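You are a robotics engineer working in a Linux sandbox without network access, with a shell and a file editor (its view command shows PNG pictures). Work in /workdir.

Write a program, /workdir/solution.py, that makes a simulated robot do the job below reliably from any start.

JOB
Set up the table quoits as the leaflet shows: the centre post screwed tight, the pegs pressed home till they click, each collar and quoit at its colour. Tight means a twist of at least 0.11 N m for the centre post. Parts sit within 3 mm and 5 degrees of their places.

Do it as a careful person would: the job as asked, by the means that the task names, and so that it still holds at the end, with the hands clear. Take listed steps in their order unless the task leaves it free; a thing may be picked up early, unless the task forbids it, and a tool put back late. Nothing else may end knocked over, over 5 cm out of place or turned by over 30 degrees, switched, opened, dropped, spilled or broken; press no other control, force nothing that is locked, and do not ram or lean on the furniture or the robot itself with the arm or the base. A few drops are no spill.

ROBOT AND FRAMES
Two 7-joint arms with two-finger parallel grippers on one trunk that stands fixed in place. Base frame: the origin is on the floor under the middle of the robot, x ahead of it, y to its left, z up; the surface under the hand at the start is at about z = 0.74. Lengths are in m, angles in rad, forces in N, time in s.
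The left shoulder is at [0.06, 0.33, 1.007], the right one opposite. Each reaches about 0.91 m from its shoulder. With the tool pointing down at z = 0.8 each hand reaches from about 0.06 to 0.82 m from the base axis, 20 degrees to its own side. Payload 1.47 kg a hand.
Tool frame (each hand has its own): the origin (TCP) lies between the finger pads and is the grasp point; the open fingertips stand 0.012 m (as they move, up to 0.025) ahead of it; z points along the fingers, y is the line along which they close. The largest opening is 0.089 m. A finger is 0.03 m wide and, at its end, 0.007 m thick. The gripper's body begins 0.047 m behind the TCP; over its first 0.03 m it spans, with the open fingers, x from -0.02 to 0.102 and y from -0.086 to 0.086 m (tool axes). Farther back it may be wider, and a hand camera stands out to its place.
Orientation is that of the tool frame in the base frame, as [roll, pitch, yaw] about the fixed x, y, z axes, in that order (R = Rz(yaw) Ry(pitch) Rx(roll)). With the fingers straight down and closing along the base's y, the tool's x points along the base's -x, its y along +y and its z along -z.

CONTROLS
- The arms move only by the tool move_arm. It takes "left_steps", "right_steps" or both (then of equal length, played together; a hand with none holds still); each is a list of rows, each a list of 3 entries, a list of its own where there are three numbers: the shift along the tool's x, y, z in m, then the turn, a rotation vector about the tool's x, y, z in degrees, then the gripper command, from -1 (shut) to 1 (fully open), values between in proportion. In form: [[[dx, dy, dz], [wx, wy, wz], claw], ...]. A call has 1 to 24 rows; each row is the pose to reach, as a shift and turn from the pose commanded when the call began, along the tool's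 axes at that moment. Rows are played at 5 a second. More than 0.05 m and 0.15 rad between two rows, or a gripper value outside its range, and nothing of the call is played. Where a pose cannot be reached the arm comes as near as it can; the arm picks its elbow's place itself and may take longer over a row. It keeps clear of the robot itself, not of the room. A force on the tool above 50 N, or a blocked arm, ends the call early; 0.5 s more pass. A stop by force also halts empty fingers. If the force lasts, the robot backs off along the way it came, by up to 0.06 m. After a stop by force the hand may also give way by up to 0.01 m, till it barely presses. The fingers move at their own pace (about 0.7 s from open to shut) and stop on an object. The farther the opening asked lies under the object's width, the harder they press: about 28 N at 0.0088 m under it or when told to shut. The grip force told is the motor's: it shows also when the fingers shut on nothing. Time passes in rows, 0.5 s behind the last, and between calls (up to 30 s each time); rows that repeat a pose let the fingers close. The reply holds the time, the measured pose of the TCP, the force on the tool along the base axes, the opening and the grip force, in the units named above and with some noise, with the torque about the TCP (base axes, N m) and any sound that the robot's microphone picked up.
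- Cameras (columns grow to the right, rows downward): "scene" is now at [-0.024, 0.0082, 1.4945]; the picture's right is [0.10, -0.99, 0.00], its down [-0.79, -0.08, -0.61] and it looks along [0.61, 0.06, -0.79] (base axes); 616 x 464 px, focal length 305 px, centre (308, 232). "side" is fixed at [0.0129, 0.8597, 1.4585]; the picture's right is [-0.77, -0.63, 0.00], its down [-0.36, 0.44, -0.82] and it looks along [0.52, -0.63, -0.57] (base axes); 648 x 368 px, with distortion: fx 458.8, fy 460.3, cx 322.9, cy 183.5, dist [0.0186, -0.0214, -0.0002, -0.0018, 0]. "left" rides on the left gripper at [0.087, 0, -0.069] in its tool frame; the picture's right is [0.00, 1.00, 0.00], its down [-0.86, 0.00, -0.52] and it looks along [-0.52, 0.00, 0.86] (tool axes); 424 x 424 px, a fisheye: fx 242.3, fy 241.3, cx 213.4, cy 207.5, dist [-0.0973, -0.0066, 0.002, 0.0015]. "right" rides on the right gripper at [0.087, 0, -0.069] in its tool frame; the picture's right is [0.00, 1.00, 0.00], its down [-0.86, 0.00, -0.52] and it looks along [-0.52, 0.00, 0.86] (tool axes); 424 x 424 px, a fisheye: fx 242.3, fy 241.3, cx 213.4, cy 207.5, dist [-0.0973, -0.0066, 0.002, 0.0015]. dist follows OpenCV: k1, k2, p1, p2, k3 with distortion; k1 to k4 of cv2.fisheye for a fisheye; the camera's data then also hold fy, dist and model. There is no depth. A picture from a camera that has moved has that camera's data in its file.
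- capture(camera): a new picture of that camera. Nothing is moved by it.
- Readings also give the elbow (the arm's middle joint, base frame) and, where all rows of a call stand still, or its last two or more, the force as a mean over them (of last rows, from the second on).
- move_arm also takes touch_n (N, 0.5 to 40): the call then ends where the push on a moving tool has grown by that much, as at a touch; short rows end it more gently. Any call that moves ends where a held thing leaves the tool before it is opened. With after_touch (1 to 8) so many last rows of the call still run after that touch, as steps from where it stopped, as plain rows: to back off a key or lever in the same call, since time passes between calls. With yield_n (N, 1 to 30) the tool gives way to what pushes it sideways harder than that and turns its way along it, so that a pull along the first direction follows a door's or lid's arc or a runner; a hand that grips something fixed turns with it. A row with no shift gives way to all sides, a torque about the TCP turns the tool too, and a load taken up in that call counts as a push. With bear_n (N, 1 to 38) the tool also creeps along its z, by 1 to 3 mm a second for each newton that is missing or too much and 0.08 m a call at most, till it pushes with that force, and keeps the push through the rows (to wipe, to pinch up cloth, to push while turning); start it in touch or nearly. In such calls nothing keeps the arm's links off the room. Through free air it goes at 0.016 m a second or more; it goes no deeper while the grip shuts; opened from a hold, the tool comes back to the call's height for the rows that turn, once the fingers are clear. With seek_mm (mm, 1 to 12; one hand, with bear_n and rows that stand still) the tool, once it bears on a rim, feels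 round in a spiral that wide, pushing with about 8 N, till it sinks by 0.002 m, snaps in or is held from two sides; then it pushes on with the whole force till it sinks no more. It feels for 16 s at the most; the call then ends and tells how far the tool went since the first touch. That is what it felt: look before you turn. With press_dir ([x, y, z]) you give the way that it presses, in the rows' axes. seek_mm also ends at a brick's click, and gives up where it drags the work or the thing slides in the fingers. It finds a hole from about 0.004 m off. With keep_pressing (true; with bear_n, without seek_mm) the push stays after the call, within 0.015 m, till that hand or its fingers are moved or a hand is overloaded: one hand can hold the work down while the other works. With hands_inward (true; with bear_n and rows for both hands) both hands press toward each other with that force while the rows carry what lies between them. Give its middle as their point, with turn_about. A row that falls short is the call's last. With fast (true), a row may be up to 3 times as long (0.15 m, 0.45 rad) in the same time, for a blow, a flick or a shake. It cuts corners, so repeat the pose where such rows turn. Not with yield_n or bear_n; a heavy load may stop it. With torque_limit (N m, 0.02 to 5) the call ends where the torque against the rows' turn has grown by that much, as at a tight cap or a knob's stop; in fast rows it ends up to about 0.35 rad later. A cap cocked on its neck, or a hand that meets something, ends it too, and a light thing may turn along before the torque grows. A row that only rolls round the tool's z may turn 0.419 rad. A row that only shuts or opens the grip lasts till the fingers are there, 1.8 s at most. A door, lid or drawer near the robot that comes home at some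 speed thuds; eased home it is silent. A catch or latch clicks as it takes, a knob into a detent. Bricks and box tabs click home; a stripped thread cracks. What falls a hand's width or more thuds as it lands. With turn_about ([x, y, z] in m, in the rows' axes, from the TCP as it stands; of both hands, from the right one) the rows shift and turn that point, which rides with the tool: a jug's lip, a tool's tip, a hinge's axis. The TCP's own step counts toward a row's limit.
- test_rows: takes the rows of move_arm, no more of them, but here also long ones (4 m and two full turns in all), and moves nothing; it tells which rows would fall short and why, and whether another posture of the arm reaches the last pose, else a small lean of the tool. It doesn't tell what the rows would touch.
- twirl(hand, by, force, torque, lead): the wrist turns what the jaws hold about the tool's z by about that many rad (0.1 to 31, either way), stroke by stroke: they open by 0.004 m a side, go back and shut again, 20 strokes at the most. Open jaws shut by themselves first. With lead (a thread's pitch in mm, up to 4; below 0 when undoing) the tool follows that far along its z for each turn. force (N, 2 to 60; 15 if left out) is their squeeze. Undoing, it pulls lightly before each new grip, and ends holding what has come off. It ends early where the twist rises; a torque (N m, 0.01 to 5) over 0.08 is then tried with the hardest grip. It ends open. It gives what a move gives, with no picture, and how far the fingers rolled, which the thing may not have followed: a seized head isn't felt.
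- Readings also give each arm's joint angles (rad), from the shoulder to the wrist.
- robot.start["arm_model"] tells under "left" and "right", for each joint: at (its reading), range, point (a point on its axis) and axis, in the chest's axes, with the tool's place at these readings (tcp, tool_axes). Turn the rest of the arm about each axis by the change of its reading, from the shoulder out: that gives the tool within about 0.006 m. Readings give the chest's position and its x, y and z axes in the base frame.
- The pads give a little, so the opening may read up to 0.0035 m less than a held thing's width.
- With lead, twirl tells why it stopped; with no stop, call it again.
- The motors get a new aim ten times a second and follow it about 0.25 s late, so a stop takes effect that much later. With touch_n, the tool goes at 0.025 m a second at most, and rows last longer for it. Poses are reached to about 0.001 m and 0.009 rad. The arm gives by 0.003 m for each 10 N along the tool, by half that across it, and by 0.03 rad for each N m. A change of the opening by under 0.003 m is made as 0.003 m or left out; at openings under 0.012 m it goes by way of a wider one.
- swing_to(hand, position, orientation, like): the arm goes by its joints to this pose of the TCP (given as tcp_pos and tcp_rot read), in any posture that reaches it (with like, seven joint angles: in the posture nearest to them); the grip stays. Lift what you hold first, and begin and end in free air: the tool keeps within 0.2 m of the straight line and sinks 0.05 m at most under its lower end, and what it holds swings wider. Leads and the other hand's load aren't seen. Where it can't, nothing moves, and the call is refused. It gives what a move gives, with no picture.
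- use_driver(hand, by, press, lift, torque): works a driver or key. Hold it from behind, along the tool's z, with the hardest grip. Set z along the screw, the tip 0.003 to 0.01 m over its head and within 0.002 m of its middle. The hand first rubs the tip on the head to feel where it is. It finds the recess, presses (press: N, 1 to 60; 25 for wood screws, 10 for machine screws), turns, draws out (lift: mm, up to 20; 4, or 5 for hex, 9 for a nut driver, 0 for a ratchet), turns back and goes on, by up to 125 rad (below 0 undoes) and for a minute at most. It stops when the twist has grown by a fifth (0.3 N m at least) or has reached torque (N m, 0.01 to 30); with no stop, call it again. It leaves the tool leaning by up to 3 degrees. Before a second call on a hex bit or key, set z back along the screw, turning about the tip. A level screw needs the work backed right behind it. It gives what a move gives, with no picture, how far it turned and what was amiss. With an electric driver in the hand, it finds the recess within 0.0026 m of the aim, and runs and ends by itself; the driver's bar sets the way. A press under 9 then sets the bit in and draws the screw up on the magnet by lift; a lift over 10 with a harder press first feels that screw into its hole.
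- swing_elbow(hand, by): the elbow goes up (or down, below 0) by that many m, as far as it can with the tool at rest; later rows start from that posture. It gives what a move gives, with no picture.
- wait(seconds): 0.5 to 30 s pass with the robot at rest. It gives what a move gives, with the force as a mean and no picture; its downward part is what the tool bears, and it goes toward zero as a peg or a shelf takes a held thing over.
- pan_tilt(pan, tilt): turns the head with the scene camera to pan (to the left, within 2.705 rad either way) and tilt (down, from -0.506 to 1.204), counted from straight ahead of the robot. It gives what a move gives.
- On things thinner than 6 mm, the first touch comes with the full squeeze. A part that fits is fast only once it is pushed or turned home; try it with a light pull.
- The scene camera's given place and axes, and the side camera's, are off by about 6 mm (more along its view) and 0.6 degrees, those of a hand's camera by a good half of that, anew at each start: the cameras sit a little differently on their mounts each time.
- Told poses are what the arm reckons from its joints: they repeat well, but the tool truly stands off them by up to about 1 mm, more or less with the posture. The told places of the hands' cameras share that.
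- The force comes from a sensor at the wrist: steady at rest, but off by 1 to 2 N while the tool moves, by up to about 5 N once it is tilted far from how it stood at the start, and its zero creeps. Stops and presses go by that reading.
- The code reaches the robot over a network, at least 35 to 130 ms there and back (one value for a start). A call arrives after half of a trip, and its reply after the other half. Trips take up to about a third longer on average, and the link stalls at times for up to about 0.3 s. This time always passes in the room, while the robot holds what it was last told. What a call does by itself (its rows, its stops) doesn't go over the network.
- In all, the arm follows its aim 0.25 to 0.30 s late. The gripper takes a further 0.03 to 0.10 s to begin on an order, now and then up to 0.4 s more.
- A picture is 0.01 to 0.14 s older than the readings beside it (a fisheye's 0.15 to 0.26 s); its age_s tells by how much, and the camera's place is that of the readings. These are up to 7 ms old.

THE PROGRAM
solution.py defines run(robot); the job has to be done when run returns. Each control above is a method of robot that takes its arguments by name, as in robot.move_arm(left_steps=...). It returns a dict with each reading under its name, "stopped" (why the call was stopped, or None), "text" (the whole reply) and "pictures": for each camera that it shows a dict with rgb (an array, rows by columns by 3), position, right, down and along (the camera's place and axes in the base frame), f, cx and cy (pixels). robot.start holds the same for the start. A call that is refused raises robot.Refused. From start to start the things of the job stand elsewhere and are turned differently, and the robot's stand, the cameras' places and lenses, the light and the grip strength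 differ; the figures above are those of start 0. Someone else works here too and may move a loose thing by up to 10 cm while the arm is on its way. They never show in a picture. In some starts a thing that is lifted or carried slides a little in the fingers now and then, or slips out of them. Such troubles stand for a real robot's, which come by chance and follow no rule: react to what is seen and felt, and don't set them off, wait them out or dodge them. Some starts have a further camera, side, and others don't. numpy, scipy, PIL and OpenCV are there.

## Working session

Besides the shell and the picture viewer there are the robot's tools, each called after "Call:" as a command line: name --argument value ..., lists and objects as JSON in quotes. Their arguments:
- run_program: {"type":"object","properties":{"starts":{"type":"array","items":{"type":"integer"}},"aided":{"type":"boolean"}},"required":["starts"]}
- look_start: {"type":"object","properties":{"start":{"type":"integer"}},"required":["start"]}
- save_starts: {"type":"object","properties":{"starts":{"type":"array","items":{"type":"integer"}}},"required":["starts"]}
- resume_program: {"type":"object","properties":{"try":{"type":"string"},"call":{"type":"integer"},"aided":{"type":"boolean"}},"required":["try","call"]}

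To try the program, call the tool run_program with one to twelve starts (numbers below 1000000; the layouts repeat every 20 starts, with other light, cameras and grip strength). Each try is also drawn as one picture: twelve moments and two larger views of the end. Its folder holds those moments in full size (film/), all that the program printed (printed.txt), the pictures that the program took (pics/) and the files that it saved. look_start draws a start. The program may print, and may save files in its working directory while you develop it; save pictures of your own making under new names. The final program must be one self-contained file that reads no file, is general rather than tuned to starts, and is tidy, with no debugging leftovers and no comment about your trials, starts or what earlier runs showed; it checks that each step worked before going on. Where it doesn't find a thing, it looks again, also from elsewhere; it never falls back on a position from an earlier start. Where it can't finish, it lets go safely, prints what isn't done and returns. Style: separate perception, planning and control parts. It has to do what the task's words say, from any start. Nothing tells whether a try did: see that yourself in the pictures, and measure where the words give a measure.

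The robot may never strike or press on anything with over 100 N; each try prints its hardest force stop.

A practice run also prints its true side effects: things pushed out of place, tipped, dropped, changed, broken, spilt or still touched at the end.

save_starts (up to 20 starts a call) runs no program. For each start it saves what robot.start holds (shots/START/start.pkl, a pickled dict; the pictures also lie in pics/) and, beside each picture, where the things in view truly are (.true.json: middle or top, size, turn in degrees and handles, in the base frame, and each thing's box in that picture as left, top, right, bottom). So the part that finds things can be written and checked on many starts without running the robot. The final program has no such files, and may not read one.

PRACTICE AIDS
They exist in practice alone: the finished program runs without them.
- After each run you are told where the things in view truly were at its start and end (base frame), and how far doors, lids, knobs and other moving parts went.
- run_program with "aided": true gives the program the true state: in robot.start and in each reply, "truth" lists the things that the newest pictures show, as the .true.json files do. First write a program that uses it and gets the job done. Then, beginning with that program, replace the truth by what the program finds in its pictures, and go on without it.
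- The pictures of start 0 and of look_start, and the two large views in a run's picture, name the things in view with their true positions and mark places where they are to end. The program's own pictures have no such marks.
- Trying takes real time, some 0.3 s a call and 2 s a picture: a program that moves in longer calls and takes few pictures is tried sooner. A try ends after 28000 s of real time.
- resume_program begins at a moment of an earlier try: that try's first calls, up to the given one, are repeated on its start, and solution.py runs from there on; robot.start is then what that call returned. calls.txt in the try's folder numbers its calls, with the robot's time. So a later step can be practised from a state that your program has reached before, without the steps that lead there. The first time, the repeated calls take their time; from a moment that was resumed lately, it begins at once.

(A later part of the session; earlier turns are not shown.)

```bash
cd /workdir && cat src/00_head.py && sed -n 1,260p src/10_shapes.py
```

```text
"""Set up the table quoits: cross, centre post, pegs, collars, quoits.

The file has four parts: perception (pictures to poses), planning (poses to
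grips and routes), control (grips and routes to robot calls) and the job.
Poses are 4 x 4 matrices in the base frame; units are m, rad and N.
"""
import collections
import contextlib
import itertools

import cv2
import numpy as np
from scipy.spatial.transform import Rotation

# ----------------------------------------------------------------------------
# The kit, the leaflet and the robot
# ----------------------------------------------------------------------------

TABLE = 0.74
TRAY = TABLE + 0.008
RACK = TRAY + 0.015
DECK = TABLE + 0.02                # top face of the cross
TENON = 0.012
HOLE_PITCH = 0.09
TIGHT = 0.11

# The leaflet's view from above, in the frame of the cross: x to green, y to red.
SEATS = {"blue": (0.0, -HOLE_PITCH), "green": (HOLE_PITCH, 0.0), "yellow": (-HOLE_PITCH, 0.0),
         "red": (0.0, HOLE_PITCH), "white": (0.0, 0.0)}

HANDS = ("left", "right")
SHOULDER = {"left": np.array([0.06, 0.33, 1.007]), "right": np.array([0.06, -0.33, 1.007])}
FULL_OPENING = 0.0888
CAMERA_AT = np.array([0.087, 0.0, -0.069])
CAMERA_ALONG = np.array([-0.517, 0.0, 0.856])
CAMERA_TILT = 0.543                # at this tilt of the tool its camera looks straight down
UP = np.array([0.0, 0.0, 1.0])


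class Setback(Exception):
    """A step did not work; the text says what was seen or felt."""


def frame(position=(0, 0, 0), turn=(0, 0, 0)):
    pose = np.eye(4)
    pose[:3, :3] = Rotation.from_rotvec(turn).as_matrix()
    pose[:3, 3] = position
    return pose


def shifted(pose, by):
    return frame(by) @ pose


def apply(pose, points):
    return np.asarray(points) @ pose[:3, :3].T + pose[:3, 3]


def inverse(pose):
    return np.linalg.inv(pose)


def unit(vectors):
    return vectors / (np.linalg.norm(vectors, axis=-1, keepdims=True) + 1e-12)


def wrap(angle):
    return (angle + np.pi) % (2 * np.pi) - np.pi


def ramp(value, zero, one):
    return np.clip((value - zero) / (one - zero), 0, 1)


def yaw_of(pose):
    return np.arctan2(pose[1, 0], pose[0, 0])


def angle_of(cosine):
    return np.arccos(np.clip(cosine, -1, 1))


def lean_of(pose):
    return angle_of(pose[2, 2])


def turn_between(a, b):
    """The shortest rotation vector that takes the direction a to b."""
    axis = np.cross(a, b)
    return unit(axis) * np.arctan2(np.linalg.norm(axis), np.dot(a, b))


def distance(a, b):
    return np.linalg.norm(a[:3, 3] - b[:3, 3])


def circle(radius, z=0.0, count=24):
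    angle = np.linspace(0, 2 * np.pi, count, endpoint=False)
    return np.column_stack([radius * np.cos(angle), radius * np.sin(angle), np.full(count, z)])


def grid(*axes):
    return np.array(list(itertools.product(*axes)), float)


def balls(centres, radius):
    return np.column_stack([centres, np.full(len(centres), radius)])


def carried(pose, spheres):
    return np.column_stack([apply(pose, spheres[:, :3]), spheres[:, 3]])


def around(spheres, position, radius):
    return spheres[np.linalg.norm(spheres[:, :2] - position[:2], axis=1) < radius]


NO_SPHERES = np.zeros((0, 4))
ON_SIDE = frame(turn=(0, -np.pi / 2, 0))       # a round part that has fallen over, with its foot toward +x


def is_on_side(pose):
    return lean_of(pose) > 1.0


def fingertip(opening):
    """How far the fingertips stand ahead of the TCP; they swing on 55 mm links."""
    return np.sqrt(0.055 ** 2 - (opening / 2 - 0.0095) ** 2) - 0.0303


def hand_boxes(opening):
    """The hand as boxes (lowest corner, highest corner) in the tool frame; the camera is last."""
    half, tip = opening / 2, fingertip(opening)
    finger = [(0.015, half, half + 0.007, tip - 0.011, tip),
              (0.015, half, half + 0.013, tip - 0.040, tip - 0.010),
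              (0.018, half, half + 0.022, tip - 0.056, tip - 0.036),
              (0.016, min(half, 0.014), half + 0.015, -0.05, min(tip - 0.045, -0.03)),
              (0.008, half + 0.01, half + 0.035, tip - 0.066, tip - 0.044),
              (0.008, half + 0.02, min(half + 0.05, 0.086), tip - 0.095, tip - 0.058)]
    boxes = [[(-x, min(side * y0, side * y1), z0), (x, max(side * y0, side * y1), z1)]
             for x, y0, y1, z0, z1 in finger for side in (1, -1)]
    boxes += [[(-0.024, -0.05, -0.10), (0.033, 0.05, -0.047)],
              [(-0.038, -0.05, -0.19), (0.038, 0.05, -0.10)],
              [(-0.056, -0.018, -0.124), (-0.024, 0.018, -0.081)],
              [(-0.07, -0.06, -0.30), (0.05, 0.06, -0.17)],
              [(0.036, -0.008, -0.13), (0.09, 0.008, -0.088)],
              [(0.078, -0.015, -0.102), (0.113, 0.015, -0.066)]]
    return np.array(boxes)


# ----------------------------------------------------------------------------
# Perception: the shapes of the parts
# ----------------------------------------------------------------------------
# A shape gives the edges that an eye at some place sees of it, as a list of
# (colour on the inner side, points, tangents, outward directions); spheres that
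# fill it; and a stencil of (colour, weight, points) to find it by from above.

def outline(vertices, eye, spacing):
    """Points, tangents and outward directions on the outline of a convex solid."""
    axis = unit(np.clip(eye, vertices.min(0), vertices.max(0)) - eye)
    across = unit(np.cross(axis, (0.31, 0.57, 0.76)))
    rays = vertices - eye
    flat = rays @ np.column_stack([across, np.cross(axis, across)]) / np.maximum(rays @ axis, 1e-6)[:, None]
    corners = vertices[cv2.convexHull(flat.astype(np.float32), returnPoints=False).ravel()]
    sides = np.roll(corners, -1, axis=0) - corners
    ends = np.cumsum(np.linalg.norm(sides, axis=1))
    along = np.arange(spacing / 2, ends[-1], spacing)
    which = np.searchsorted(ends, along)
    tangents = unit(sides[which])
    points = corners[which] + sides[which] - tangents * (ends[which] - along)[:, None]
    return points, tangents, points - vertices.mean(0)


def rim(colour, radius, centre, outward, count):
    spokes = circle(1.0, count=count)
    return colour, centre + radius * spokes, np.cross(UP, spokes), outward * spokes


def chosen(colour, edge, keep):
    return (colour, *(values[keep] for values in edge))


def turned_edges(edges, pose, eye):
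    return [(colour, apply(pose, points), tangents @ pose[:3, :3].T, outward @ pose[:3, :3].T)
            for colour, points, tangents, outward in edges(apply(inverse(pose), eye))]


class Bar:
    """A cross bar about its middle, with the first colour at its +x end."""
    half = np.array([0.128, 0.018, 0.01])
    paint_from = 0.106
    width = 0.036
    height = 0.02
    yaws = np.radians(np.arange(0, 360, 4))

    def __init__(self, front, back, holes):
        self.ends = ((front, 1), (back, -1))
        self.holes = holes
        self.spheres = balls(grid(np.linspace(-0.124, 0.124, 36), np.linspace(-0.014, 0.014, 5), [0.006]), 0.004)
        along = np.r_[-0.1:-0.025:0.008, 0.028:0.101:0.008]
        self.stencil = [("wood", 0.5, grid(along, (-0.012, 0, 0.012))),
                        ("wood", -0.4, grid(along, (-0.032, 0.032)))]
        self.stencil += [(colour, 0.25, grid(side * np.array([0.111, 0.117, 0.123]), (-0.012, 0, 0.012)))
                         for colour, side in self.ends]

    def edges(self, eye):
        edge = outline(grid(*zip(-self.half, self.half)), eye, 0.003)
        x = edge[0][:, 0]
        found = [chosen("wood", edge, (abs(x) > 0.026) & (abs(x) < self.paint_from - 0.004))]
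        for colour, side in self.ends:
            found.append(chosen(colour, edge, side * x > self.paint_from + 0.003))
            line = grid([side * self.paint_from], np.linspace(-0.014, 0.014, 8), [self.half[2]])
            found.append((colour, line, np.tile((0, 1.0, 0), (8, 1)), np.tile((-side, 0, 0.0), (8, 1))))
        return found + [rim("light", radius, (x, 0, self.half[2]), -1, 16) for x, radius in self.holes]


class Cross:
    """Both bars joined, in the frame of the upper one."""
    height = Bar.height
    yaws = Bar.yaws
    lower_in_upper = frame(turn=(0, 0, -np.pi / 2))

    def __init__(self, lower, upper):
        self.bars = [(lower, self.lower_in_upper)] + ([(upper, np.eye(4))] if upper else [])
        self.spheres = np.vstack([carried(pose, bar.spheres) for bar, pose in self.bars])
        self.stencil = [(colour, weight / len(self.bars), points @ pose[:2, :2].T)
                        for bar, pose in self.bars for colour, weight, points in bar.stencil]

    def edges(self, eye):
        return [edge for bar, pose in self.bars for edge in turned_edges(bar.edges, pose, eye)]


class Stick:
    """A peg or the post about its middle, with its tapered end at +z."""
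    colour = "round wood"

    def __init__(self, radius, height, taper, tenon):
        self.width, self.height, self.tenon = 2 * radius, height, tenon
        top, foot = height / 2, -height / 2
        self.shoulder = foot + tenon
        self.shaft = np.vstack([circle(radius, foot + tenon), circle(radius, top - taper),
                                circle(radius - 0.001, top - 0.43 * taper), circle(radius - 0.0033, top)])
        self.tip = np.vstack([circle(0.0038, foot), circle(0.0048, foot + 0.0015), circle(0.0048, foot + tenon)])
        self.spheres = balls(grid([0], [0], np.linspace(foot + radius, top - radius, 12)), radius)

    def edges(self, eye):
        """Those of the shaft; the tenon of an upright peg is mostly in a hole."""
        shaft = outline(self.shaft, eye, 0.0015)
        return [chosen(self.colour, shaft, (shaft[0][:, 2] > self.shoulder + 0.001) | (not self.tenon))]

    def fallen_edges(self, eye):
        tip = outline(self.tip, eye, 0.001)
        to_shoulder = (self.shoulder - eye[2]) / (tip[0][:, 2:] - eye[2] + 1e-9)
        clear = np.linalg.norm((eye + to_shoulder * (tip[0] - eye))[:, :2], axis=1) > self.width / 2 + 0.001
        return self.edges(eye) + [chosen(self.colour, tip, clear & (tip[0][:, 2] < self.shoulder - 0.001))]


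class Collar:
    width = 0.0285
    height = 0.013
    tenon = 0.0
    yaws = (0.0,)

    def __init__(self, colour):
        self.colour = colour
        self.bore = 0.0095 if colour == "white" else 0.0076
        outer, top = self.width / 2, self.height / 2
        self.body = np.vstack([circle(radius, side * z, 36) for side in (1, -1)
                               for radius, z in ((outer, top - 0.0015), (outer - 0.0012, top))])
        self.spheres = balls(np.vstack([circle(0.0105, z, 12) for z in (-0.0025, 0.0025)]), 0.004)
        self.stencil = [(colour, 1.0, circle(0.0115)[:, :2]), (colour, -1.0, circle(0.023)[:, :2])]

    def edges(self, eye):
        """In a grey tray the white one shows only its lit top."""
        top = np.array([0, 0, np.sign(eye[2]) * (self.height / 2 - 0.0005)])
        bore = rim("light", self.bore, top, -1, 24)
        if self.colour == "white":
            return [rim("white", self.width / 2 - 0.0002, top, 1, 48), bore]
        return [(self.colour, *outline(self.body, eye, 0.002)), bore]

    def fallen_edges(self, eye):
        """The bore shows only from well in front of a face."""
        body, bore = (self.colour, *outline(self.body, eye, 0.002)), self.edges(eye)[1]
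        return [body, bore] if abs(unit(eye)[2]) > 0.4 else [body]


class Quoit:
    radius = 0.024
    rope = 0.0053
    width = 2 * (radius + rope)
    height = 0.011
    yaws = (0.0,)

    def __init__(self, colour):
        self.colour = colour
        self.spheres = balls(circle(self.radius, count=24), self.height / 2)
        self.stencil = [(colour, 1.0, circle(self.radius, count=48)[:, :2]),
                        (colour, -0.5, circle(0.012)[:, :2]), (colour, -0.5, circle(0.037, count=48)[:, :2])]

    def edges(self, eye):
        core = circle(self.radius, count=60)
        tangents = unit(np.cross(UP, core))
        sideways = unit(np.cross(tangents, core - eye))
        return [(self.colour, core + side * self.rope * sideways, tangents, side * sideways) for side in (1, -1)]


class Fallen:
    """A stick or a collar on its side, in a level frame whose x points to its foot."""
    yaws = np.radians(np.arange(0, 180, 6))

    def __init__(self, upright):
        self.upright = upright
        self.width = self.height = upright.width
        self.spheres = carried(ON_SIDE, upright.spheres)
        along = np.linspace(-0.38, 0.38, 13) * upright.height
        back = grid(along, np.array([-0.25, 0, 0.25]) * self.width)
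        flanks = np.array([-1, 1]) * self.width / 2
        ends = np.array([-1, 1]) * (upright.height / 2 + 0.007)
        # Wood on wood shows only as a bright ridge between two shadows.
        self.stencil = [(upright.colour, 0.5, back), (upright.colour, -0.3, grid(along, 1.7 * flanks)),
                        (upright.colour, -0.2, grid(ends, [0])),
                        ("light", 1.0, back), ("light", -1.0, grid(along, 1.2 * flanks))]

    def edges(self, eye):
        return turned_edges(self.upright.fallen_edges, ON_SIDE, eye)


PEG_HOLES = [(HOLE_PITCH, 0.005), (-HOLE_PITCH, 0.005)]
LOWER_BAR = Bar("blue", "red", PEG_HOLES)
UPPER_BAR = Bar("green", "yellow", PEG_HOLES + [(0.0, 0.0036)])
POST = Stick(0.009, 0.084, 0.009, 0.0)
PEG = Stick(0.007, 0.074, 0.005, TENON)
```

```bash
cd /workdir && grep -n "^def \|^class \|^    def " src/20_vision.py src/30_scene.py src/40_plan.py | head -170; cat debug.py
```

```text
src/20_vision.py:14:class Camera:
src/20_vision.py:17:    def __init__(self):
src/20_vision.py:21:    def balance(self, rgb):
src/20_vision.py:39:class View:
src/20_vision.py:42:    def __init__(self, picture, camera, tool, opening):
src/20_vision.py:55:    def pose(self):
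src/20_vision.py:58:    def project(self, points, pose=None):
src/20_vision.py:64:    def sees(self, points, spheres=NO_SPHERES):
src/20_vision.py:82:    def score(self, colour):
src/20_vision.py:88:    def _score(self, colour):
src/20_vision.py:110:def sample(image, pixels):
src/20_vision.py:115:class Edges:
src/20_vision.py:118:    def __init__(self, view, shape, pose, reach, spheres):
src/20_vision.py:134:    def _search(self, colours, pixels, normals, reach):
src/20_vision.py:156:    def errors(self, pose, camera=None):
src/20_vision.py:160:def solve(errors, start, spread, scale):
src/20_vision.py:172:class Fit:
src/20_vision.py:181:    def __init__(self, shape, guess, views, spread, spheres=NO_SPHERES, reach=8):
src/20_vision.py:202:def colour_share(ring, pose, views, spheres):
src/20_vision.py:211:def relief(shape, pose, views, spheres):
src/20_vision.py:227:def flat(shift, turn=0.0, height=0.0, lean=0.0):
src/20_vision.py:232:def fit_held(shape, held, view):
src/20_vision.py:245:def calibrate(views, shape, guess):
src/20_vision.py:251:    def pose(x):
src/20_vision.py:254:    def errors(x):
src/20_vision.py:268:class Plan:
src/20_vision.py:274:    def __init__(self, views):
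src/20_vision.py:288:    def index(cls, points):
src/20_vision.py:292:    def _lookup(self, z):
src/20_vision.py:304:    def layers(self, colour, z):
src/20_vision.py:309:    def score(self, colour, z):
src/20_vision.py:313:    def filled(self, points, margin=0.0):
src/20_vision.py:319:    def near(self, points, margin):
src/20_vision.py:325:    def peaks(self, score, least, count, apart):
src/20_vision.py:334:    def lying(self, shape, count=4, floor=TRAY, within=True, before=None):
src/20_vision.py:354:    def standing(self, within, count=10):
src/20_vision.py:365:    def patches(self, mask, least_area, bridge=0.0):
src/30_scene.py:6:class Part:
src/30_scene.py:9:    def __init__(self, name, shape, seat=None, base=None):
src/30_scene.py:21:    def spheres(self):
src/30_scene.py:25:def on_deck(colour, shape, sunk=0.0):
src/30_scene.py:29:class Scene:
src/30_scene.py:30:    def __init__(self):
src/30_scene.py:49:    def loose(self, parts=None):
src/30_scene.py:52:    def target(self, part):
src/30_scene.py:55:    def spheres(self, *left_out):
src/30_scene.py:60:    def hiding(self, *left_out):
src/30_scene.py:64:    def floor(self, points):
src/30_scene.py:72:    def is_bare(self, points):
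src/30_scene.py:75:    def move_cross(self, pose):
src/30_scene.py:81:    def book(self, part, seated):
src/30_scene.py:88:    def read_surroundings(self, plan):
src/30_scene.py:108:    def track_cross(self, views, reach=8):
src/30_scene.py:117:    def find_cross(self, plan):
src/30_scene.py:128:    def check_seat(self, part, views, slack=0.0):
src/30_scene.py:154:    def review(self, views, slack=0.0):
src/30_scene.py:161:    def _fit_lying(self, shape, guess, views, spheres, reach):
src/30_scene.py:178:    def fit_loose(self, part, guess, views, reach=8):
src/30_scene.py:196:    def trust(self, fit):
src/30_scene.py:200:    def best_fit(self, part, guesses, views):
src/30_scene.py:211:    def track(self, part, view):
src/30_scene.py:221:    def find_flat(self, part, plan):
src/30_scene.py:227:    def find_fallen(self, part, plan, last_look):
src/30_scene.py:246:    def footings(self, shape, place):
src/30_scene.py:255:    def find_standing(self, plan):
src/30_scene.py:276:    def find_holders(self):
src/30_scene.py:287:    def find_parts(self, plan, last_look=False):
src/30_scene.py:302:def is_buried(own, others):
src/30_scene.py:308:def nearest_views(views, pose, count):
src/40_plan.py:18:def hand_pose(position, heading, tilt=0.0):
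src/40_plan.py:23:def bearing(hand, position):
src/40_plan.py:28:def coordinates(pose, near):
src/40_plan.py:34:def from_coordinates(values):
src/40_plan.py:38:def posture(hand, pose):
src/40_plan.py:55:def strain(hand, pose):
src/40_plan.py:64:def clearance(pose, opening, spheres):
src/40_plan.py:74:def underside(shape, pose):
src/40_plan.py:78:def neighbours(scene, part, pose):
src/40_plan.py:84:def crowding(gap, wanted):
src/40_plan.py:88:def floor_gap(scene, pose, width, opening):
src/40_plan.py:96:def span(shape, on_part):
src/40_plan.py:101:def overhang(shape, on_part):
src/40_plan.py:106:def hand_on(shape, heading, tilt, setback=0.0, width=None):
src/40_plan.py:118:def skewed(options, shape):
src/40_plan.py:125:def fallen_holds(shape, tilt, rough):
src/40_plan.py:127:    def hold(along, heading, *details):
src/40_plan.py:140:def holds(part, tilt, rough):
src/40_plan.py:153:class Grasp:
src/40_plan.py:154:    def __init__(self, hand, on_part, opening, cost):
src/40_plan.py:158:def likeness(pose, other):
src/40_plan.py:164:def grasps(scene, part, hand, tilt, rough):
src/40_plan.py:185:def can_be_taken(scene, part, rough):
src/40_plan.py:189:def in_the_way(scene, part):
src/40_plan.py:191:    def gap(other):
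src/40_plan.py:200:class Placing:
src/40_plan.py:203:    def __init__(self, spin, drop, cost):
src/40_plan.py:207:def placing(scene, part, hand, on_part, target):
src/40_plan.py:234:def transfer(scene, part, target, hands=HANDS, rough=False):
src/40_plan.py:252:def fingertip_pose(scene, part, point, shift=(0, 0, 0)):
src/40_plan.py:267:def dragging(scene, part):
src/40_plan.py:271:    def gap(shift):
src/40_plan.py:275:    def is_open(shift):
src/40_plan.py:291:def resting_places(scene, part):
src/40_plan.py:317:def within_reach(hand, pose):
src/40_plan.py:326:def viewpoint(scene, hand, point, height, heading, tilt):
src/40_plan.py:336:def lowest_point(pose, opening, load):
src/40_plan.py:342:def route(hand, start, goal, opening, spheres, load=NO_SPHERES):
src/40_plan.py:346:    def is_free(a, b):
src/40_plan.py:357:    def raised(end, rise, back):


# ---- dev wrapper (not in the final file) ----
import pickle as _pickle, time as _time, traceback as _tb
np.set_printoptions(precision=4, suppress=True, linewidth=220)
_LOG = []; _TR = []; _STATE = {}
def _ps(T): return 'None' if T is None else '%s y%.1f l%.1f' % (T[:3, 3], np.degrees(yaw_of(T)), np.degrees(lean_of(T)))
def tr(*a):
    _TR.append('%d t%.0f ' % (len(_LOG), _STATE.get('t', 0)) + ' '.join(str(x) for x in a))
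    if _STATE.get('echo'): print(_TR[-1])
def _true(name, pose):
    T = _STATE.get('truth') or []
    key = {'lower bar': 'lower cross', 'upper bar': 'upper cross'}.get(name, 'peg' if name.startswith('peg') else name)
    c = [t for t in T if key in t['name']]
    if not c or pose is None: return ''
    t = min(c, key=lambda t: np.linalg.norm(np.array(t['centre']) - pose[:3, 3]))
    e = (pose[:3, 3] - t['centre']) * 1000 + (0, 0, 7 * (name == 'lower bar'))
    if np.linalg.norm(e) > 30: return '| -'
    return '| err %s y%s T%s' % (np.round(e, 1), t['yaw'], t['tilt'])
def _slide(r):
    T = r['truth']['things'] if isinstance(r['truth'], dict) else r['truth']
    for h, arm in _STATE['job'].arms.items():
        if arm.part is None: _STATE.pop('in' + h, None); continue
        P = frame(r[h + '_tcp_pos']); P[:3, :3] = Rotation.from_euler('xyz', r[h + '_tcp_rot']).as_matrix()
        key = {'upper bar': 'upper cross'}.get(arm.part.name, 'peg' if arm.part.shape is PEG else arm.part.name)
        c = [t for t in T if key in t['name'] and np.linalg.norm(np.array(t['centre']) - (P @ inverse(arm.on_part))[:3, 3]) < 0.025]
        if not c: continue
        t = min(c, key=lambda t: np.linalg.norm(np.array(t['centre']) - P[:3, 3]))
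        e = (apply(inverse(P), t['centre']) - inverse(arm.on_part)[:3, 3]) * 1000
        now = np.r_[e, t['tilt'] - np.degrees(lean_of(P @ inverse(arm.on_part)))]
        if 'in' + h not in _STATE or abs(now - _STATE['in' + h]).max() > 1.6:
            tr('  INHAND' if 'in' + h not in _STATE else '  SLIDE', arm.part.name, np.round(now, 1), 'F', r[h + '_force']); _STATE['in' + h] = now
class _Rec:
    def __init__(s, robot): s._r = robot; s.start = robot.start; s.Refused = robot.Refused
    def __getattr__(s, name):
        def f(**k):
            try: r = getattr(s._r, name)(**k)
            except s.Refused as e:
                _LOG.append((name, k, str(e))); raise
            q = dict(r); q['pictures'] = {c: {a: b for a, b in p.items() if a != 'rgb'} for c, p in r.get('pictures', {}).items()}
            _LOG.append((name, k, q))
            if 't' in r: _STATE['t'] = r['t']
            if name == 'capture' and 'truth' in r:
                new = r['truth']['things'] if isinstance(r['truth'], dict) else r['truth']
                _STATE['truth'] = new + [t for t in _STATE.get('truth', []) if not any(u['name'] == t['name'] and (t['name'] != 'peg' or np.linalg.norm(np.subtract(u['centre'], t['centre'])) < 0.01) for u in new)][:24]
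            ex = [l[:110] for l in r['text'].split('\n') if not l.startswith(('t:', 'left_', 'right_', 'chest', 'head', 'left joints', 'right joints', 'taken'))]
            if name == 'move_arm' and 'truth' in r and 'job' in _STATE: _slide(r)
            if name == 'swing_to': tr('     . swing', k['hand'], r[k['hand'] + '_joint angles'], ex or '')
            if name == 'wait': tr('     . wait', r['left_force'], r['left_torque'], r['right_force'], ex or '')
            if name == 'move_arm':
                h = 'left' if 'left_steps' in k else 'right'
                opts = {a: b for a, b in k.items() if not a.endswith('steps') and a != 'press_dir'}
                F = np.array(r[h + '_force'])
                if ex or opts or np.linalg.norm(F) > 2.5 or len(k[h + '_steps']) in (1, 3):
                    tr('     .', h[0], opts or '', r[h + '_tcp_pos'], 'F', r[h + '_force'], 'Tz', r[h + '_torque'][2], 'w', r[h + '_gripper_width'], ex or '')
            return r
        return f
def _wrap(owner, name, after=None, before=None):
    f = getattr(owner, name) if owner else globals()[name]
    def g(*a, **k):
        if before: before(*a, **k)
        t = _time.process_time(); r = f(*a, **k)
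        _STATE['dt'] = _time.process_time() - t
        if after: after(r, *a, **k)
        return r
    setattr(owner, name, g) if owner else globals().__setitem__(name, g)
_Fit0 = Fit.__init__
def _fit(self, *a, **k):
    _Fit0(self, *a, **k); _STATE['fit'] = self; _STATE['fits'] = _STATE.get('fits', [])[-3:] + [self]
Fit.__init__ = _fit
def _m(): f = _STATE['fit']; return 'm%.2f/%d' % (f.match, f.expected)
_wrap(Scene, 'track_cross', lambda r, s, *a, **k: tr('  cross', r, _ps(s.cross.pose), _m(), _true('lower bar', s.cross.pose)))
_wrap(Scene, 'track', lambda r, s, p, v: tr('  track', p.name, r, _ps(p.pose), _m(), len(p.views), _true(p.name, p.pose)))
_wrap(Scene, 'find_parts', lambda r, s, plan, **k: [tr('  found', p.name, _ps(p.pose), _true(p.name, p.pose)) for p in s.loose()] + [tr('  dt %.1f' % _STATE['dt'])])
_wrap(Scene, 'read_surroundings', lambda r, s, plan: tr('  leaflet', s.leaflet[:, :3].min(0, initial=9), s.leaflet[:, :3].max(0, initial=-9), 'trays %.3f' % (s.trays.sum() * Plan.cell ** 2)))
_wrap(Scene, 'check_seat', lambda r, s, p, v, *a: (_STATE['was'] or p.seated) and tr('  seated', p.name, p.seated, len(v), np.round((_STATE['fit'].pose - s.target(p))[:3, 3] * 1000, 1), 'l%.1f' % np.degrees(lean_of(_STATE['fit'].pose)), _m(), _true(p.name, _STATE['fit'].pose)), lambda s, p, *a: _STATE.update(was=p.seated))
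_wrap(None, 'calibrate', lambda r, v, *a: tr('  calib', len(v), np.round(r[0][:3, 3] * 1000, 1), np.round(Rotation.from_matrix(r[0][:3, :3]).as_rotvec() * 1000, 1), _ps(r[1]), '%.2f' % r[2], _true('lower bar', r[1])))
_wrap(None, 'transfer', lambda g, s, p, *a, **k: tr('  transfer', p.name, g and (g.hand, np.round(coordinates(p.pose @ g.on_part, 0), 3), round(g.opening, 3), round(g.cost, 2)), 'dt %.1f' % _STATE['dt']))
def _d(arm, f):
    d = inverse(arm.pose) @ f.pose @ arm.on_part
    c = (inverse(arm.pose) @ f.pose)[:3, 3] - inverse(arm.on_part)[:3, 3]
    return '%s r%.1f m%.2f/%d' % (np.round(c * 1000, 1), np.degrees(Rotation.from_matrix(d[:3, :3]).as_rotvec()[1]), f.match, f.expected)
def _held(r, s, arm, v):
    fits = _STATE['fits']; d = (arm.held_pose - _STATE['hp'])[:3, 3] * 1000
    tr('  held' if abs(d).max() < 1e-3 else '  ADOPTED', arm.part.name, np.round(d, 1), ' '.join('%.2f' % f.match for f in fits), '/%d' % fits[0].expected, 'true', np.round(_STATE.get('in' + arm.hand, []), 1), 'at', np.round(arm.coordinates, 2))
_wrap(Handler, 'check_grip', _held, lambda s, arm, v: _STATE.update(hp=arm.held_pose, fits=[]))
for _n in ('fetch', 'put_down', 'survey', 'relay', 'screw_post', 'press', 'tighten', 'press_home', 'inspect', 'look_for_cross', 'drag'):
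    _wrap(Job, _n, None, (lambda n: lambda s, *a, **k: tr(n.upper(), *[x.name for x in a if isinstance(x, Part)]))(_n))
_wrap(Job, 'gauge', lambda r, s, arm, g: tr('  GAUGE', arm.part.name, '%.1f' % (1000 * (r - g)[2, 3])))
_wrap(Job, 'height_over_seat', lambda r, s, arm: arm.part.shape is PEG and tr('  over', '%.1f' % (1000 * r), _true(arm.part.name, arm.held_pose)))
_S0 = Setback.__init__
def _sb(self, *a): _S0(self, *a); tr('SETBACK', *a)
Setback.__init__ = _sb
_J0 = Job.__init__
def _j(self, r): _J0(self, r); _STATE['job'] = self
Job.__init__ = _j

DROPS = 0.0
_go0 = Handler._go
def _go_drop(self, arm, pose):
    if DROPS and arm.part is not None and not hasattr(arm.part, 'dropped') and distance(arm.pose, pose) > 0.12:
        arm.part.dropped = True
        rng = np.random.default_rng(int(abs(arm.pose[0, 3]) * 1e4))
        if rng.random() > DROPS: return _go0(self, arm, pose)
        way = route(arm.hand, arm.coordinates, pose, arm.opening, self.scene.spheres(arm.part), arm.load)
        arm.follow(way[:2])
        count = int(max(np.linalg.norm((way[2] - way[1])[:3]) / 0.025, np.linalg.norm((way[2] - way[1])[3:]) / 0.125)) + 1
        n = int(rng.integers(0, min(count, 18)))
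        poses = [from_coordinates(way[1] + (way[2] - way[1]) * (i + 1) / count) for i in range(min(n + 4, count))]
        rows = arm._rows(poses)
        steps = [[[float(v) for v in a], [float(v) for v in np.degrees(b)], -1.0 if i < n else float((arm.opening + 0.006) * 2 / FULL_OPENING - 1)] for i, (a, b) in enumerate(rows)]
        self.link.call('move_arm', **{arm.hand + '_steps': steps}); arm.aim = arm.pose
        lost = arm.part; arm.forget_part(); lost.pose = None; arm.set_opening(0.0)
        tr('DROPPED', lost.name, poses[min(n + 1, len(poses) - 1)][:3, 3])
        raise Setback('test drop of the ' + lost.name)
    _go0(self, arm, pose)
Handler._go = _go_drop
for _n in ('get_bearings', 'work'):
    def _g(self, _f=getattr(Job, _n)):
        try: return _f(self)
        except Setback: raise
        except Exception as e: 'probe over' in str(e) or print(_tb.format_exc()[-600:]); raise
    setattr(Job, _n, _g)
_run = run
def run(robot):
    try: _run(_Rec(robot))
    except Exception: print(_tb.format_exc()[-500:])
    finally:
        print('calls', len(_LOG), 't', _STATE.get('t'), 'cpu %.0f' % _time.process_time())
        open('trace.txt', 'w').write('\n'.join(_TR) + '\n')
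        _pickle.dump(({k: v for k, v in robot.start.items() if k != 'pictures'}, _LOG), open('log.pkl', 'wb'))
```

```bash
cd /workdir && sed -n 170,245p src/20_vision.py && sed -n 1,160p src/30_scene.py
```

```text
class Fit:
    """The pose near a guess at which a shape's edges match the views.

    spread tells how far the guess may be off along and about its own axes.
    A seventh unknown takes up the blur that makes a thing look fatter or thinner.
    match is the share of the edge points in sight that the views confirm;
    merit is less where it took much blur, as with a thing of another thickness.
    """

    def __init__(self, shape, guess, views, spread, spheres=NO_SPHERES, reach=8):
        x = np.zeros(7)
        spread = np.r_[np.maximum(spread, 1e-6), 0.2]

        def pose(x):
            return guess @ frame(x[:3], x[3:6])

        def errors(x):
            return np.concatenate([e.errors(pose(x)) for e in edges]) + x[6]

        for width in (reach, 0.7 * reach, 0.45 * reach, 2.5, 2):
            width = max(2, round(width))
            edges = [Edges(view, shape, pose(x), width, spheres) for view in views]
            x = solve(errors, x, spread, 0.6 * width)
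        self.pose, self.views = pose(x), views
        self.confirmed = int((abs(errors(x)) < 1.3).sum())
        self.expected = sum(e.expected for e in edges)
        self.match = self.confirmed / max(self.expected, 25)
        self.merit = self.match - 0.25 * abs(x[6])


def colour_share(ring, pose, views, spheres):
    """How much of the top of a ring at some pose has its colour in the views."""
    colour, _, points = ring.stencil[0]
    points = apply(pose, np.column_stack([points, np.full(len(points), ring.height / 2 - 0.002)]))
    colour = "grey" if colour == "white" else colour
    scores = [sample(view.score(colour), view.project(points)[None])[0, view.sees(points, spheres)] for view in views]
    return sum(score.sum() for score in scores) / max(sum(len(score) for score in scores), 1)


def relief(shape, pose, views, spheres):
    """How much a fallen part differs from what shows beside it, on the flank and in the view where it does least."""
    ends = (shape.tenon - shape.height / 2 + 0.006, shape.height / 2 - 0.006)
    axis = apply(pose, grid([0], [0], np.linspace(*ends, 15)))
    least = 1.0
    for view in views:
        seen = axis[view.sees(axis, spheres)]
        if len(seen) >= 5:
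            across = shape.width * unit(np.cross(pose[:3, 2], seen - view.pose[:3, 3]))
            lines = seen[:, None] + np.linspace(-0.75, 0.75, 13)[:, None] * across[:, None]
            profile = np.median(np.log(sample(view.rgb, view.project(lines)) + 0.1), axis=0)
            contrast = np.linalg.norm(profile - max(profile[4:9], key=sum), axis=1)
            least = min(least, contrast[:4].max(), contrast[9:].max())
    return least


def flat(shift, turn=0.0, height=0.0, lean=0.0):
    """The spread of a guess for a thing that lies or stands."""
    return np.array([shift, shift, height, lean, lean, turn])


def fit_held(shape, held, view):
    """The pose of a held part; it may have sunk between the pads, swung about them or been pushed aside."""
    swing = 0.01 if isinstance(shape, Stick) else 0.06
    steady = Fit(shape, held, [view], (0.0007, 0.0002, 0.0005, 0.003, 0.01, 0.003), reach=3)
    slid = Fit(shape, held, [view], (0.0007, 0.0002, 0.004, 0.003, swing, 0.003), reach=14)
    sunk = held[2, 3] - slid.pose[2, 3]
    fits = [slid] if sunk > -0.0015 and slid.match > max(0.55, steady.match + (0.02 if sunk > 0.002 else 0.15)) else []
    if steady.match < 0.2:
        aside = Fit(shape, held, [view], (0.005, 0.0002, 0.0005, 0.003, 0.01, 0.003), reach=18)
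        fits += [aside] if aside.match > 0.65 else []
    return max(fits, key=lambda fit: fit.merit).pose if fits else held


def calibrate(views, shape, guess):

# ----------------------------------------------------------------------------
# Perception: what is where
# ----------------------------------------------------------------------------

class Part:
    """A part of the kit, with its seat in the frame of the cross and the part that must be there before it."""

    def __init__(self, name, shape, seat=None, base=None):
        self.name, self.shape, self.seat, self.base = name, shape, seat, base
        self.pose = None
        self.held = False
        self.seated = False
        self.fast = False          # screwed tight or pressed home
        self.trust = 1.0           # in the find that gave the pose
        self.placings = 0
        self.views = []            # the views that show it where it now is
        self.missed = []           # the hand's poses at grasps that failed

    @property
    def spheres(self):
        return carried(self.pose, self.shape.spheres)


def on_deck(colour, shape, sunk=0.0):
    return frame((*SEATS[colour], Bar.height / 2 + shape.height / 2 - sunk))


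class Scene:
    def __init__(self):
        self.cross = Part("lower bar", Cross(LOWER_BAR, None))
        self.upper = Part("upper bar", UPPER_BAR, np.eye(4))
        self.post = Part("centre post", POST, on_deck("white", POST), self.upper)
        self.pegs = [Part("peg for " + colour, PEG, on_deck(colour, PEG, TENON), self.post)
                     for colour in SEATS if colour != "white"]
        self.collars = [Part(colour + " collar", Collar(colour), on_deck(colour, Collar), stick)
                        for colour, stick in zip(SEATS, [*self.pegs, self.post])]
        self.quoits = [Part(colour + " quoit", Quoit(colour), on_deck(colour, Quoit), collar)
                       for colour, collar in zip(SEATS, self.collars)]
        self.parts = [self.upper, self.post, *self.pegs, *self.collars, *self.quoits]
        self.leaflet = NO_SPHERES
        self.rack = NO_SPHERES
        self.pin = NO_SPHERES          # on which the post stands in its tray
        self.trays = np.zeros(Plan.size, bool)
        self.bare = np.zeros(Plan.size, bool)
        self.first_views = []      # the table before anything was moved
        self.mirages = []          # the poses from which a part could not be fetched

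    def loose(self, parts=None):
        return [part for part in parts or self.parts if not part.seated and not part.held]

    def target(self, part):
        return self.cross.pose @ part.seat

    def spheres(self, *left_out):
        """Everything known that stands on the table or is held, but for the parts named."""
        parts = [part for part in [self.cross, *self.parts] if part.pose is not None and part not in left_out]
        return np.vstack([self.leaflet, self.rack, self.pin] + [part.spheres for part in parts])

    def hiding(self, *left_out):
        """The spheres that may hide a thing from a camera above the table."""
        return self.spheres(*left_out)[len(self.leaflet):]

    def floor(self, points):
        """The height of what a thing would lie on at each point: the table, a tray, the cross or the rack."""
        heights = np.where(self.trays[Plan.index(points)], TRAY, TABLE)
        for top, spheres in ((DECK, self.cross.spheres), (RACK, self.rack)):
            apart = np.linalg.norm(np.asarray(points)[:, None, :2] - spheres[:, :2], axis=2)
            heights[(apart < 0.0052).any(1)] = top
        return heights

    def is_bare(self, points):
        return self.bare[Plan.index(points)].all()

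    def move_cross(self, pose):
        self.cross.pose = shifted(pose, (DECK - Bar.height / 2 - pose[2, 3]) * UP)
        for part in self.parts:
            if part.seated:
                part.pose = self.target(part)

    def book(self, part, seated):
        """Note that a part is at its seat, or that it is not."""
        if seated or part.seated:
            part.pose, part.views = self.target(part) if seated else None, []
        part.seated = seated
        self.cross.shape = Cross(LOWER_BAR, UPPER_BAR if self.upper.seated else None)

    def read_surroundings(self, plan):
        """Map the trays, the bare table top and the leaflet."""
        self.bare = plan.bare
        self.trays = np.zeros(Plan.size, bool)
        for patch in plan.trays:
            self.trays |= plan.filled(cv2.boxPoints(cv2.minAreaRect(patch.astype(np.float32))), 0.009)
        if plan.leaflet is not None:
            hull = cv2.convexHull(plan.leaflet.astype(np.float32))[:, 0]
            corners = np.column_stack([hull, np.full(len(hull), TABLE)])
            # Its foot is the line of support, facing the robot, along which the outline runs longest.
            feet = []
            for yaw in np.radians(np.arange(-35, 36)):
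                local = apply(frame(turn=-yaw * UP), corners)
                front = local[local[:, 0] < local[:, 0].min() + 0.012]
                feet.append((np.ptp(front[:, 1]) - 5 * np.ptp(front[:, 0]), yaw, front))
            _, yaw, front = max(feet, key=lambda foot: foot[0])
            sheet = grid([0], front[:, 1].mean() + np.arange(-0.23, 0.24, 0.02), np.arange(0, 0.3, 0.02))
            sheet[:, 0] = 0.3 * sheet[:, 2] + front[:, 0].min() + 0.012
            self.leaflet = balls(apply(frame(TABLE * UP, yaw * UP), sheet), 0.012)

    def track_cross(self, views, reach=8):
        """Update the cross from views that show it about where it was."""
        spheres = self.hiding(self.cross, *[self.upper] * self.upper.seated)
        fit = Fit(self.cross.shape, self.cross.pose, views, flat(0.01, 0.05, 0.0003), spheres, reach)
        if fit.match < 0.5 or fit.confirmed < 40:
            return False
        self.move_cross(fit.pose)
        return True

    def find_cross(self, plan):
        known = self.cross.pose
        for guess in plan.lying(self.cross.shape):
            self.move_cross(guess)
            if self.track_cross(nearest_views(plan.views, guess, 1), reach=10):
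                return True
        self.cross.pose = known
        if known is not None:
            self.move_cross(known)
        return False

    def check_seat(self, part, views, slack=0.0):
        """Book a part as at its seat or not, if the views tell. One that lies just beside it keeps its pose."""
        ring = isinstance(part.shape, (Collar, Quoit))
        if isinstance(part.shape, Stick):
            spread, aside, above = flat(0.002, 0, 0.005, 0.05), 0.0045, TENON
        elif isinstance(part.shape, Bar):
            spread, aside, above = flat(0.003, 0.02, 0.003, 0.04), 0.003, 0.003
        else:
            # A quoit has play round its collar; it is laid again while there is hope of doing better.
            limit = min(0.003, 0.0017 + 0.0004 * part.placings) if isinstance(part.shape, Quoit) else 0.003
            spread, aside, above = flat(0.004), limit, 0.003
        target, spheres = self.target(part), self.hiding(part, self.cross, self.upper)
        fit = Fit(part.shape, target, views, spread, spheres, 7)
        off = (fit.pose - target)[:3, 3]
        if fit.expected < 25:
            return
        # Wood shows poorly on wood, so it takes clear evidence to change the belief about a stick.
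        needed = 0.65 if isinstance(part.shape, Stick) and not part.seated else 0.47
        if fit.match > needed or ring and fit.match > 0.3 and colour_share(part.shape, fit.pose, views, spheres) > 0.85:
            in_place = np.hypot(*off[:2]) < aside + slack and abs(off[2]) < above + slack
            self.book(part, bool(in_place and lean_of(fit.pose) < 0.14))
            if isinstance(part.shape, Quoit) and not part.seated:
                part.pose, part.views = fit.pose, views
        elif not ring or colour_share(part.shape, target, views, spheres) < 0.6:
            self.book(part, False)

    def review(self, views, slack=0.0):
        """Check which parts are at their seats. What has been made fast or built upon stays there."""
        for part in self.parts:
            settled = part.fast or any(other.seated for other in self.parts if other.base is part)
            if not part.held and not settled and (part.base is None or part.base.seated):
                self.check_seat(part, nearest_views(views, self.target(part), 3), slack)
```

```bash
cd /workdir && sed -n 1,18p src/40_plan.py; sed -n 60,266p src/40_plan.py
```

```text
# ----------------------------------------------------------------------------
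# Planning: reach, clearance, grips and routes
# ----------------------------------------------------------------------------

FINGERS_DOWN = np.diag([1.0, -1.0, -1.0, 1.0])
HEADINGS = np.radians(np.arange(0, 360, 10))
TILTS = np.radians([0, 8, 14, 20, 27, 34, 42])
STANDING_UP_TILTS = np.radians([58, 50, 42])
UPPER_ARM, FOREARM, HAND_LENGTH = 0.298, 0.351, 0.247
WRIST_OFFSET = 0.076                       # between the wrist's bend and the hand's axis
FOREARM_CRANK = 0.223                      # between the forearm's axis and the line from the elbow to the wrist
LONGEST_STRETCH = 0.644
OVERHEAD = DECK + POST.height + 0.014      # nothing of the kit stands higher than this


def hand_pose(position, heading, tilt=0.0):
    of_wrist = 0.05 * twist ** 2 + ramp(twist, 2.0, 2.6) + ramp(bend, 0.65, 0.35)
    return 1.5 * ramp(stretch, 0.61, LONGEST_STRETCH) ** 2 + of_wrist


def clearance(pose, opening, spheres):
    """The least gap between the hand and the spheres, up to 0.05 m."""
    local = (spheres[:, :3] - pose[:3, 3]) @ pose[:3, :3]
    gap = 0.05
    for low, high in hand_boxes(opening):
        outside = np.maximum(np.maximum(low - local, local - high), 0)
        gap = min(gap, (np.sqrt((outside ** 2).sum(1)) - spheres[:, 3]).min(initial=gap))
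    return gap


def underside(shape, pose):
    return pose[2, 3] - (shape.width if is_on_side(pose) else shape.height) / 2


def neighbours(scene, part, pose):
    """The spheres round a part at some pose, without those of what it rests on."""
    spheres = around(scene.spheres(part), pose[:3, 3], 0.3)
    return spheres[spheres[:, 2] > underside(part.shape, pose)]


def crowding(gap, wanted):
    return np.inf if gap < 0.0012 else 3 * ramp(gap, wanted, 0) ** 2


def floor_gap(scene, pose, width, opening):
    """How far the fingertips stay above the table or tray while they close."""
    tips = np.vstack([grid((-0.016, 0, 0.016), np.outer((-1, 1), (gap / 2, gap / 2 + 0.008)).ravel(), [fingertip(gap)])
                      for gap in (width, opening)])
    points = apply(pose, tips)
    return (points[:, 2] - scene.floor(points)).min()


def span(shape, on_part):
    """How wide a part is between the pads of a hand that has this pose in its frame."""
    return shape.height if abs(on_part[2, 1]) > 0.7 else shape.width


def overhang(shape, on_part):
    """How much wider a bar is between pads that lean against its sides."""
    return shape.height * abs(on_part[2, 1]) if isinstance(shape, Bar) else 0.0


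def hand_on(shape, heading, tilt, setback=0.0, width=None):
    """The hand's pose in the frame of a part that it grips."""
    turned = hand_pose((0, 0, 0), heading, tilt)
    if isinstance(shape, Stick):
        return frame((0, 0, shape.height / 2 - 0.021)) @ turned @ frame((0, 0, -0.006))
    # A low part is taken as far down as the lowest corner of the pads allows.
    depth = min(shape.height / 2 - 0.001, 0.009)
    behind = min(0.015, max(depth * np.tan(np.pi / 4 - tilt), 0.0012 / np.tan(tilt + 1e-6))) + setback
    corner = (-behind * np.cos(heading), -behind * np.sin(heading), -depth)
    return frame(corner) @ turned @ frame((0.015, 0, -fingertip(width or shape.width)))


def skewed(options, shape):
    """The holds also with the pads leaning against the part's sides."""
    pads = frame((0, 0, fingertip(shape.width) - 0.008))
    return [(on_part @ pads @ frame(turn=(skew, 0, 0)) @ inverse(pads), cost + 8 * abs(skew))
            for on_part, cost in options for skew in np.radians([0, -8, 8, -14, 14])]


def fallen_holds(shape, tilt, rough):
    """Holds across a fallen part near its top; the rough ones are anywhere along it, or from end to end."""
    def hold(along, heading, *details):
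        return inverse(ON_SIDE) @ frame((along, 0, 0)) @ hand_on(Fallen(shape), heading, tilt, *details)

    if not rough:
        return [(hold(-max(shape.height / 2 - 0.019, 0), heading), 0.0) for heading in (0, np.pi)]
    options = skewed([(hold(along, heading), 20 * abs(along)) for heading in (0, np.pi)
                      for along in np.linspace(-0.5, 0.5, 7) * (shape.height - shape.tenon)], shape)
    if tilt == 0 and shape.height < FULL_OPENING - 0.012:
        options += [(hold(0, heading, setback, shape.height), 2.0)
                    for heading in (-np.pi / 2, np.pi / 2) for setback in (-0.012, -0.006, 0, 0.006, 0.012)]
    return options


def holds(part, tilt, rough):
    """The hand's possible poses in the frame of a part, each with a cost. Rough ones only serve to move it."""
    shape = part.shape
    if is_on_side(part.pose):
        return fallen_holds(shape, tilt, rough)
    if isinstance(shape, Bar):
        options = [(hand_on(shape, heading, tilt, setback), 20 * setback)
                   for heading in (0, np.pi) for setback in (0.041, 0.05, 0.06)]
        return skewed(options, shape) if rough else options
    setbacks = (0.005, 0.009) if rough and tilt == 0 else (0.0,)
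    return [(hand_on(shape, heading, tilt, setback), 0.0) for heading in HEADINGS for setback in setbacks]


class Grasp:
    def __init__(self, hand, on_part, opening, cost):
        self.hand, self.on_part, self.opening, self.cost = hand, on_part, opening, cost


def likeness(pose, other):
    """How much two poses of a hand put the fingers in the same places, from 0 to 2."""
    same_line, same_way = (pose[:3, 1] @ other[:3, 1]) ** 2, np.allclose(pose[:3, :3], other[:3, :3], atol=0.3)
    return (same_line + same_way) * ramp(distance(pose, other), 0.025, 0.005)


def grasps(scene, part, hand, tilt, rough):
    """The ways of a hand to take a part at that tilt, the best first."""
    spheres = neighbours(scene, part, part.pose)
    found = []
    for on_part, cost in holds(part, tilt, rough):
        pose, width = part.pose @ on_part, span(part.shape, on_part)
        cost += max(strain(hand, pose), strain(hand, shifted(pose, 0.05 * UP)))
        cost += sum(likeness(pose, failed) for failed in part.missed)
        if not np.isfinite(cost):
            continue
        for play in (0.012, 0.007):
            opening = width + overhang(part.shape, on_part) + play
            rise = max(0.0, 0.0008 - floor_gap(scene, pose, width, opening))
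            raised = shifted(pose, rise * UP)
            gap = min(clearance(shifted(raised, up * UP), opening, spheres) for up in (0, 0.03))
            total = cost + crowding(gap, 0.012) + 4 * rise / 0.003 + 60 * (0.012 - play)
            if np.isfinite(total) and rise < part.pose[2, 3] - underside(part.shape, part.pose) - 0.002:
                found.append(Grasp(hand, inverse(part.pose) @ raised, opening, total))
    return sorted(found, key=lambda grasp: grasp.cost)


def can_be_taken(scene, part, rough):
    return any(grasps(scene, part, hand, tilt, rough) for tilt in TILTS for hand in HANDS)


def in_the_way(scene, part):
    """The nearest loose part beside this one that can be put elsewhere; None if there is none."""
    def gap(other):
        return np.linalg.norm(part.spheres[:, None, :3] - other.spheres[:, :3], axis=2).min()

    movable = [other for other in scene.loose() if other is not part and other.pose is not None
               and (is_on_side(other.pose) or not isinstance(other.shape, Stick))]
    return next((other for other in sorted(movable, key=gap) if gap(other) < 0.04
                 and any(can_be_taken(scene, other, rough) for rough in (False, True))), None)


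class Placing:
    """How a held part goes to its target: turned by spin about its axis, and let go drop above it."""

    def __init__(self, spin, drop, cost):
        self.spin, self.drop, self.cost = spin, drop, cost


def placing(scene, part, hand, on_part, target):
    """The best way to bring a part that is held so to a target pose; None if there is none."""
    shape, width = part.shape, span(part.shape, on_part)
    spheres, opening = neighbours(scene, part, target), width + 0.01
    threaded = isinstance(shape, (Collar, Quoit)) and distance(target, scene.target(part)) < 0.005
    best = None
    for spin in [0.0] if isinstance(shape, Bar) else HEADINGS:
        pose = target @ frame(turn=spin * UP) @ on_part
        tilt = np.pi - lean_of(pose)
        cost = max(strain(hand, pose), strain(hand, shifted(pose, (0.1 if threaded else 0.04) * UP))) + 3 * tilt
        if tilt > 1.0 or not np.isfinite(cost) or (best and cost > best.cost):
            continue
        # Where a tall stick meets the palm before the ring is down, the ring slides the rest.
        for drop in np.arange(0, 0.027, 0.002) if threaded else (0.0, 0.002, 0.004):
            low = shifted(pose, drop * UP)
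            gap = clearance(low, opening, spheres)
            if gap > 0.0025 and lowest_point(low, width, NO_SPHERES) > underside(shape, target) - 0.001:
                gap = min(gap, clearance(shifted(low, 0.03 * UP), opening, spheres))
                total = cost + crowding(gap, 0.008) + crowding(clearance(low, opening, scene.leaflet), 0.035)
                total += drop * (200 if isinstance(shape, Quoit) else 60)
                if np.isfinite(total) and (best is None or total < best.cost):
                    best = Placing(spin, drop, total)
                if gap > 0.004:
                    break
    return best


def transfer(scene, part, target, hands=HANDS, rough=False):
    """The best grasp from which a part can be brought to a target pose; None if there is none.

    A fallen part is taken with the fingers slanting toward its foot, and stood up by slanting them the other way.
    """
    tilts = STANDING_UP_TILTS if is_on_side(part.pose) and not is_on_side(target) else TILTS
    best, least = None, np.inf
    for tilt, hand in itertools.product(tilts, hands):
        if tilts is TILTS and 3 * tilt > least:
            break
        few = isinstance(part.shape, Bar) or is_on_side(part.pose)
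        for grasp in grasps(scene, part, hand, tilt, rough)[:12 if few else 1]:
            way = placing(scene, part, hand, grasp.on_part, target) if grasp.cost < least else None
            if way and grasp.cost + way.cost < least:
                best, least = grasp, grasp.cost + way.cost
    return best


def fingertip_pose(scene, part, point, shift=(0, 0, 0)):
    """The hand, and its pose, that best sets the shut fingertips on a point and shifts them; None if there is none."""
    spheres = around(scene.spheres(part), point, 0.3)
    best, least = None, np.inf
    for hand, heading, tilt in itertools.product(HANDS, HEADINGS, TILTS):
        pose = hand_pose(point, heading, tilt) @ frame((0.004 if tilt else 0.0, 0, -fingertip(0.0)))
        way = [shifted(pose, share * np.asarray(shift)) for share in (0, 0.5, 1)]
        cost = max(strain(hand, shifted(end, 0.025 * UP)) for end in way[::2]) + 3 * tilt
        if cost < least:
            cost += crowding(min(clearance(step, 0.0, spheres) for step in way), 0.02)
            if cost < least:
                best, least = (hand, pose), cost
    return best
```

```bash
cd /workdir && ls runs | tail -30; ls runs/041_start145 | head; sed -n 225,275p runs/041_start145/calls.txt | cut -c1-220; cat runs/041_start145/printed.txt | head -30
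```

```text
036_start106
036_start107
036_start108
036_start109
036_start110
036_start111
036_start112
036_start113
036_start114
036_start115
037_start108
038_start108
039_start108
040_start126
040_start128
040_start130
040_start131
041_start136
041_start137
041_start138
041_start139
041_start140
041_start141
041_start142
041_start143
041_start144
041_start145
042_start139
042_start145
043_start145
calls.txt
film
film.png
pics
printed.txt
solution.py
225 436.4 s move_arm
226 438.4 s move_arm
227 439.6 s move_arm
228 441.9 s move_arm
229 442.0 s capture
230 446.9 s move_arm
231 447.0 s capture
232 449.0 s move_arm
233 451.1 s move_arm
234 451.1 s capture
235 452.7 s move_arm
236 454.9 s move_arm
237 456.1 s move_arm
238 457.5 s move_arm
239 457.6 s capture
240 463.2 s move_arm
241 464.0 s move_arm
242 464.1 s capture
243 465.6 s move_arm
244 467.0 s move_arm
245 469.1 s move_arm
246 470.4 s move_arm
247 470.6 s capture
248 472.1 s move_arm
249 473.5 s move_arm
250 474.9 s move_arm
251 476.3 s move_arm
252 477.8 s move_arm
253 478.9 s move_arm
254 480.3 s move_arm
255 481.7 s move_arm
256 483.1 s move_arm
257 484.5 s move_arm
258 486.0 s move_arm
259 503.2 s move_arm
260 520.0 s move_arm
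261 521.3 s move_arm
262 523.2 s move_arm
263 525.4 s move_arm
264 531.0 s move_arm
265 532.6 s move_arm
266 538.8 s move_arm
267 540.2 s move_arm
268 540.3 s capture
269 547.6 s move_arm
270 547.7 s capture
271 556.2 s move_arm
272 556.4 s capture
273 566.3 s move_arm
274 570.0 s move_arm
275 570.0 s capture
Setback while trying to lay the upper bar: the upper bar left the fingers.
Setback while trying to put in the peg for green: the peg for green did not go in.
Setback while trying to put in the peg for green: the cross is not in sight.
Setback while trying to put in the peg for green: the cross is not in sight.
Setback while trying to put in the peg for green: the peg for green left the fingers.
Setback while trying to put in the peg for green: the cross is not in sight.
Setback while trying to put in the peg for green: the cross is not in sight.
Setback while trying to put in the peg for green: the cross is not in sight.
Setback while trying to put in the peg for green: the cross is not in sight.
Setback while trying to put in the peg for green: the cross is not in sight.
Stopped: 9 attempts to put in the peg for green have failed.
Not done: put in the peg for green; press home the peg for green; put in the peg for yellow; press home the peg for yellow; put in the peg for red; press home the peg for red; put on the blue collar; put on the green collar; put on the yellow collar; put on the red collar; put on the white collar; put on the blue quoit; put on the green quoit; put on the yellow quoit; put on the red quoit; put on the white quoit.
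```

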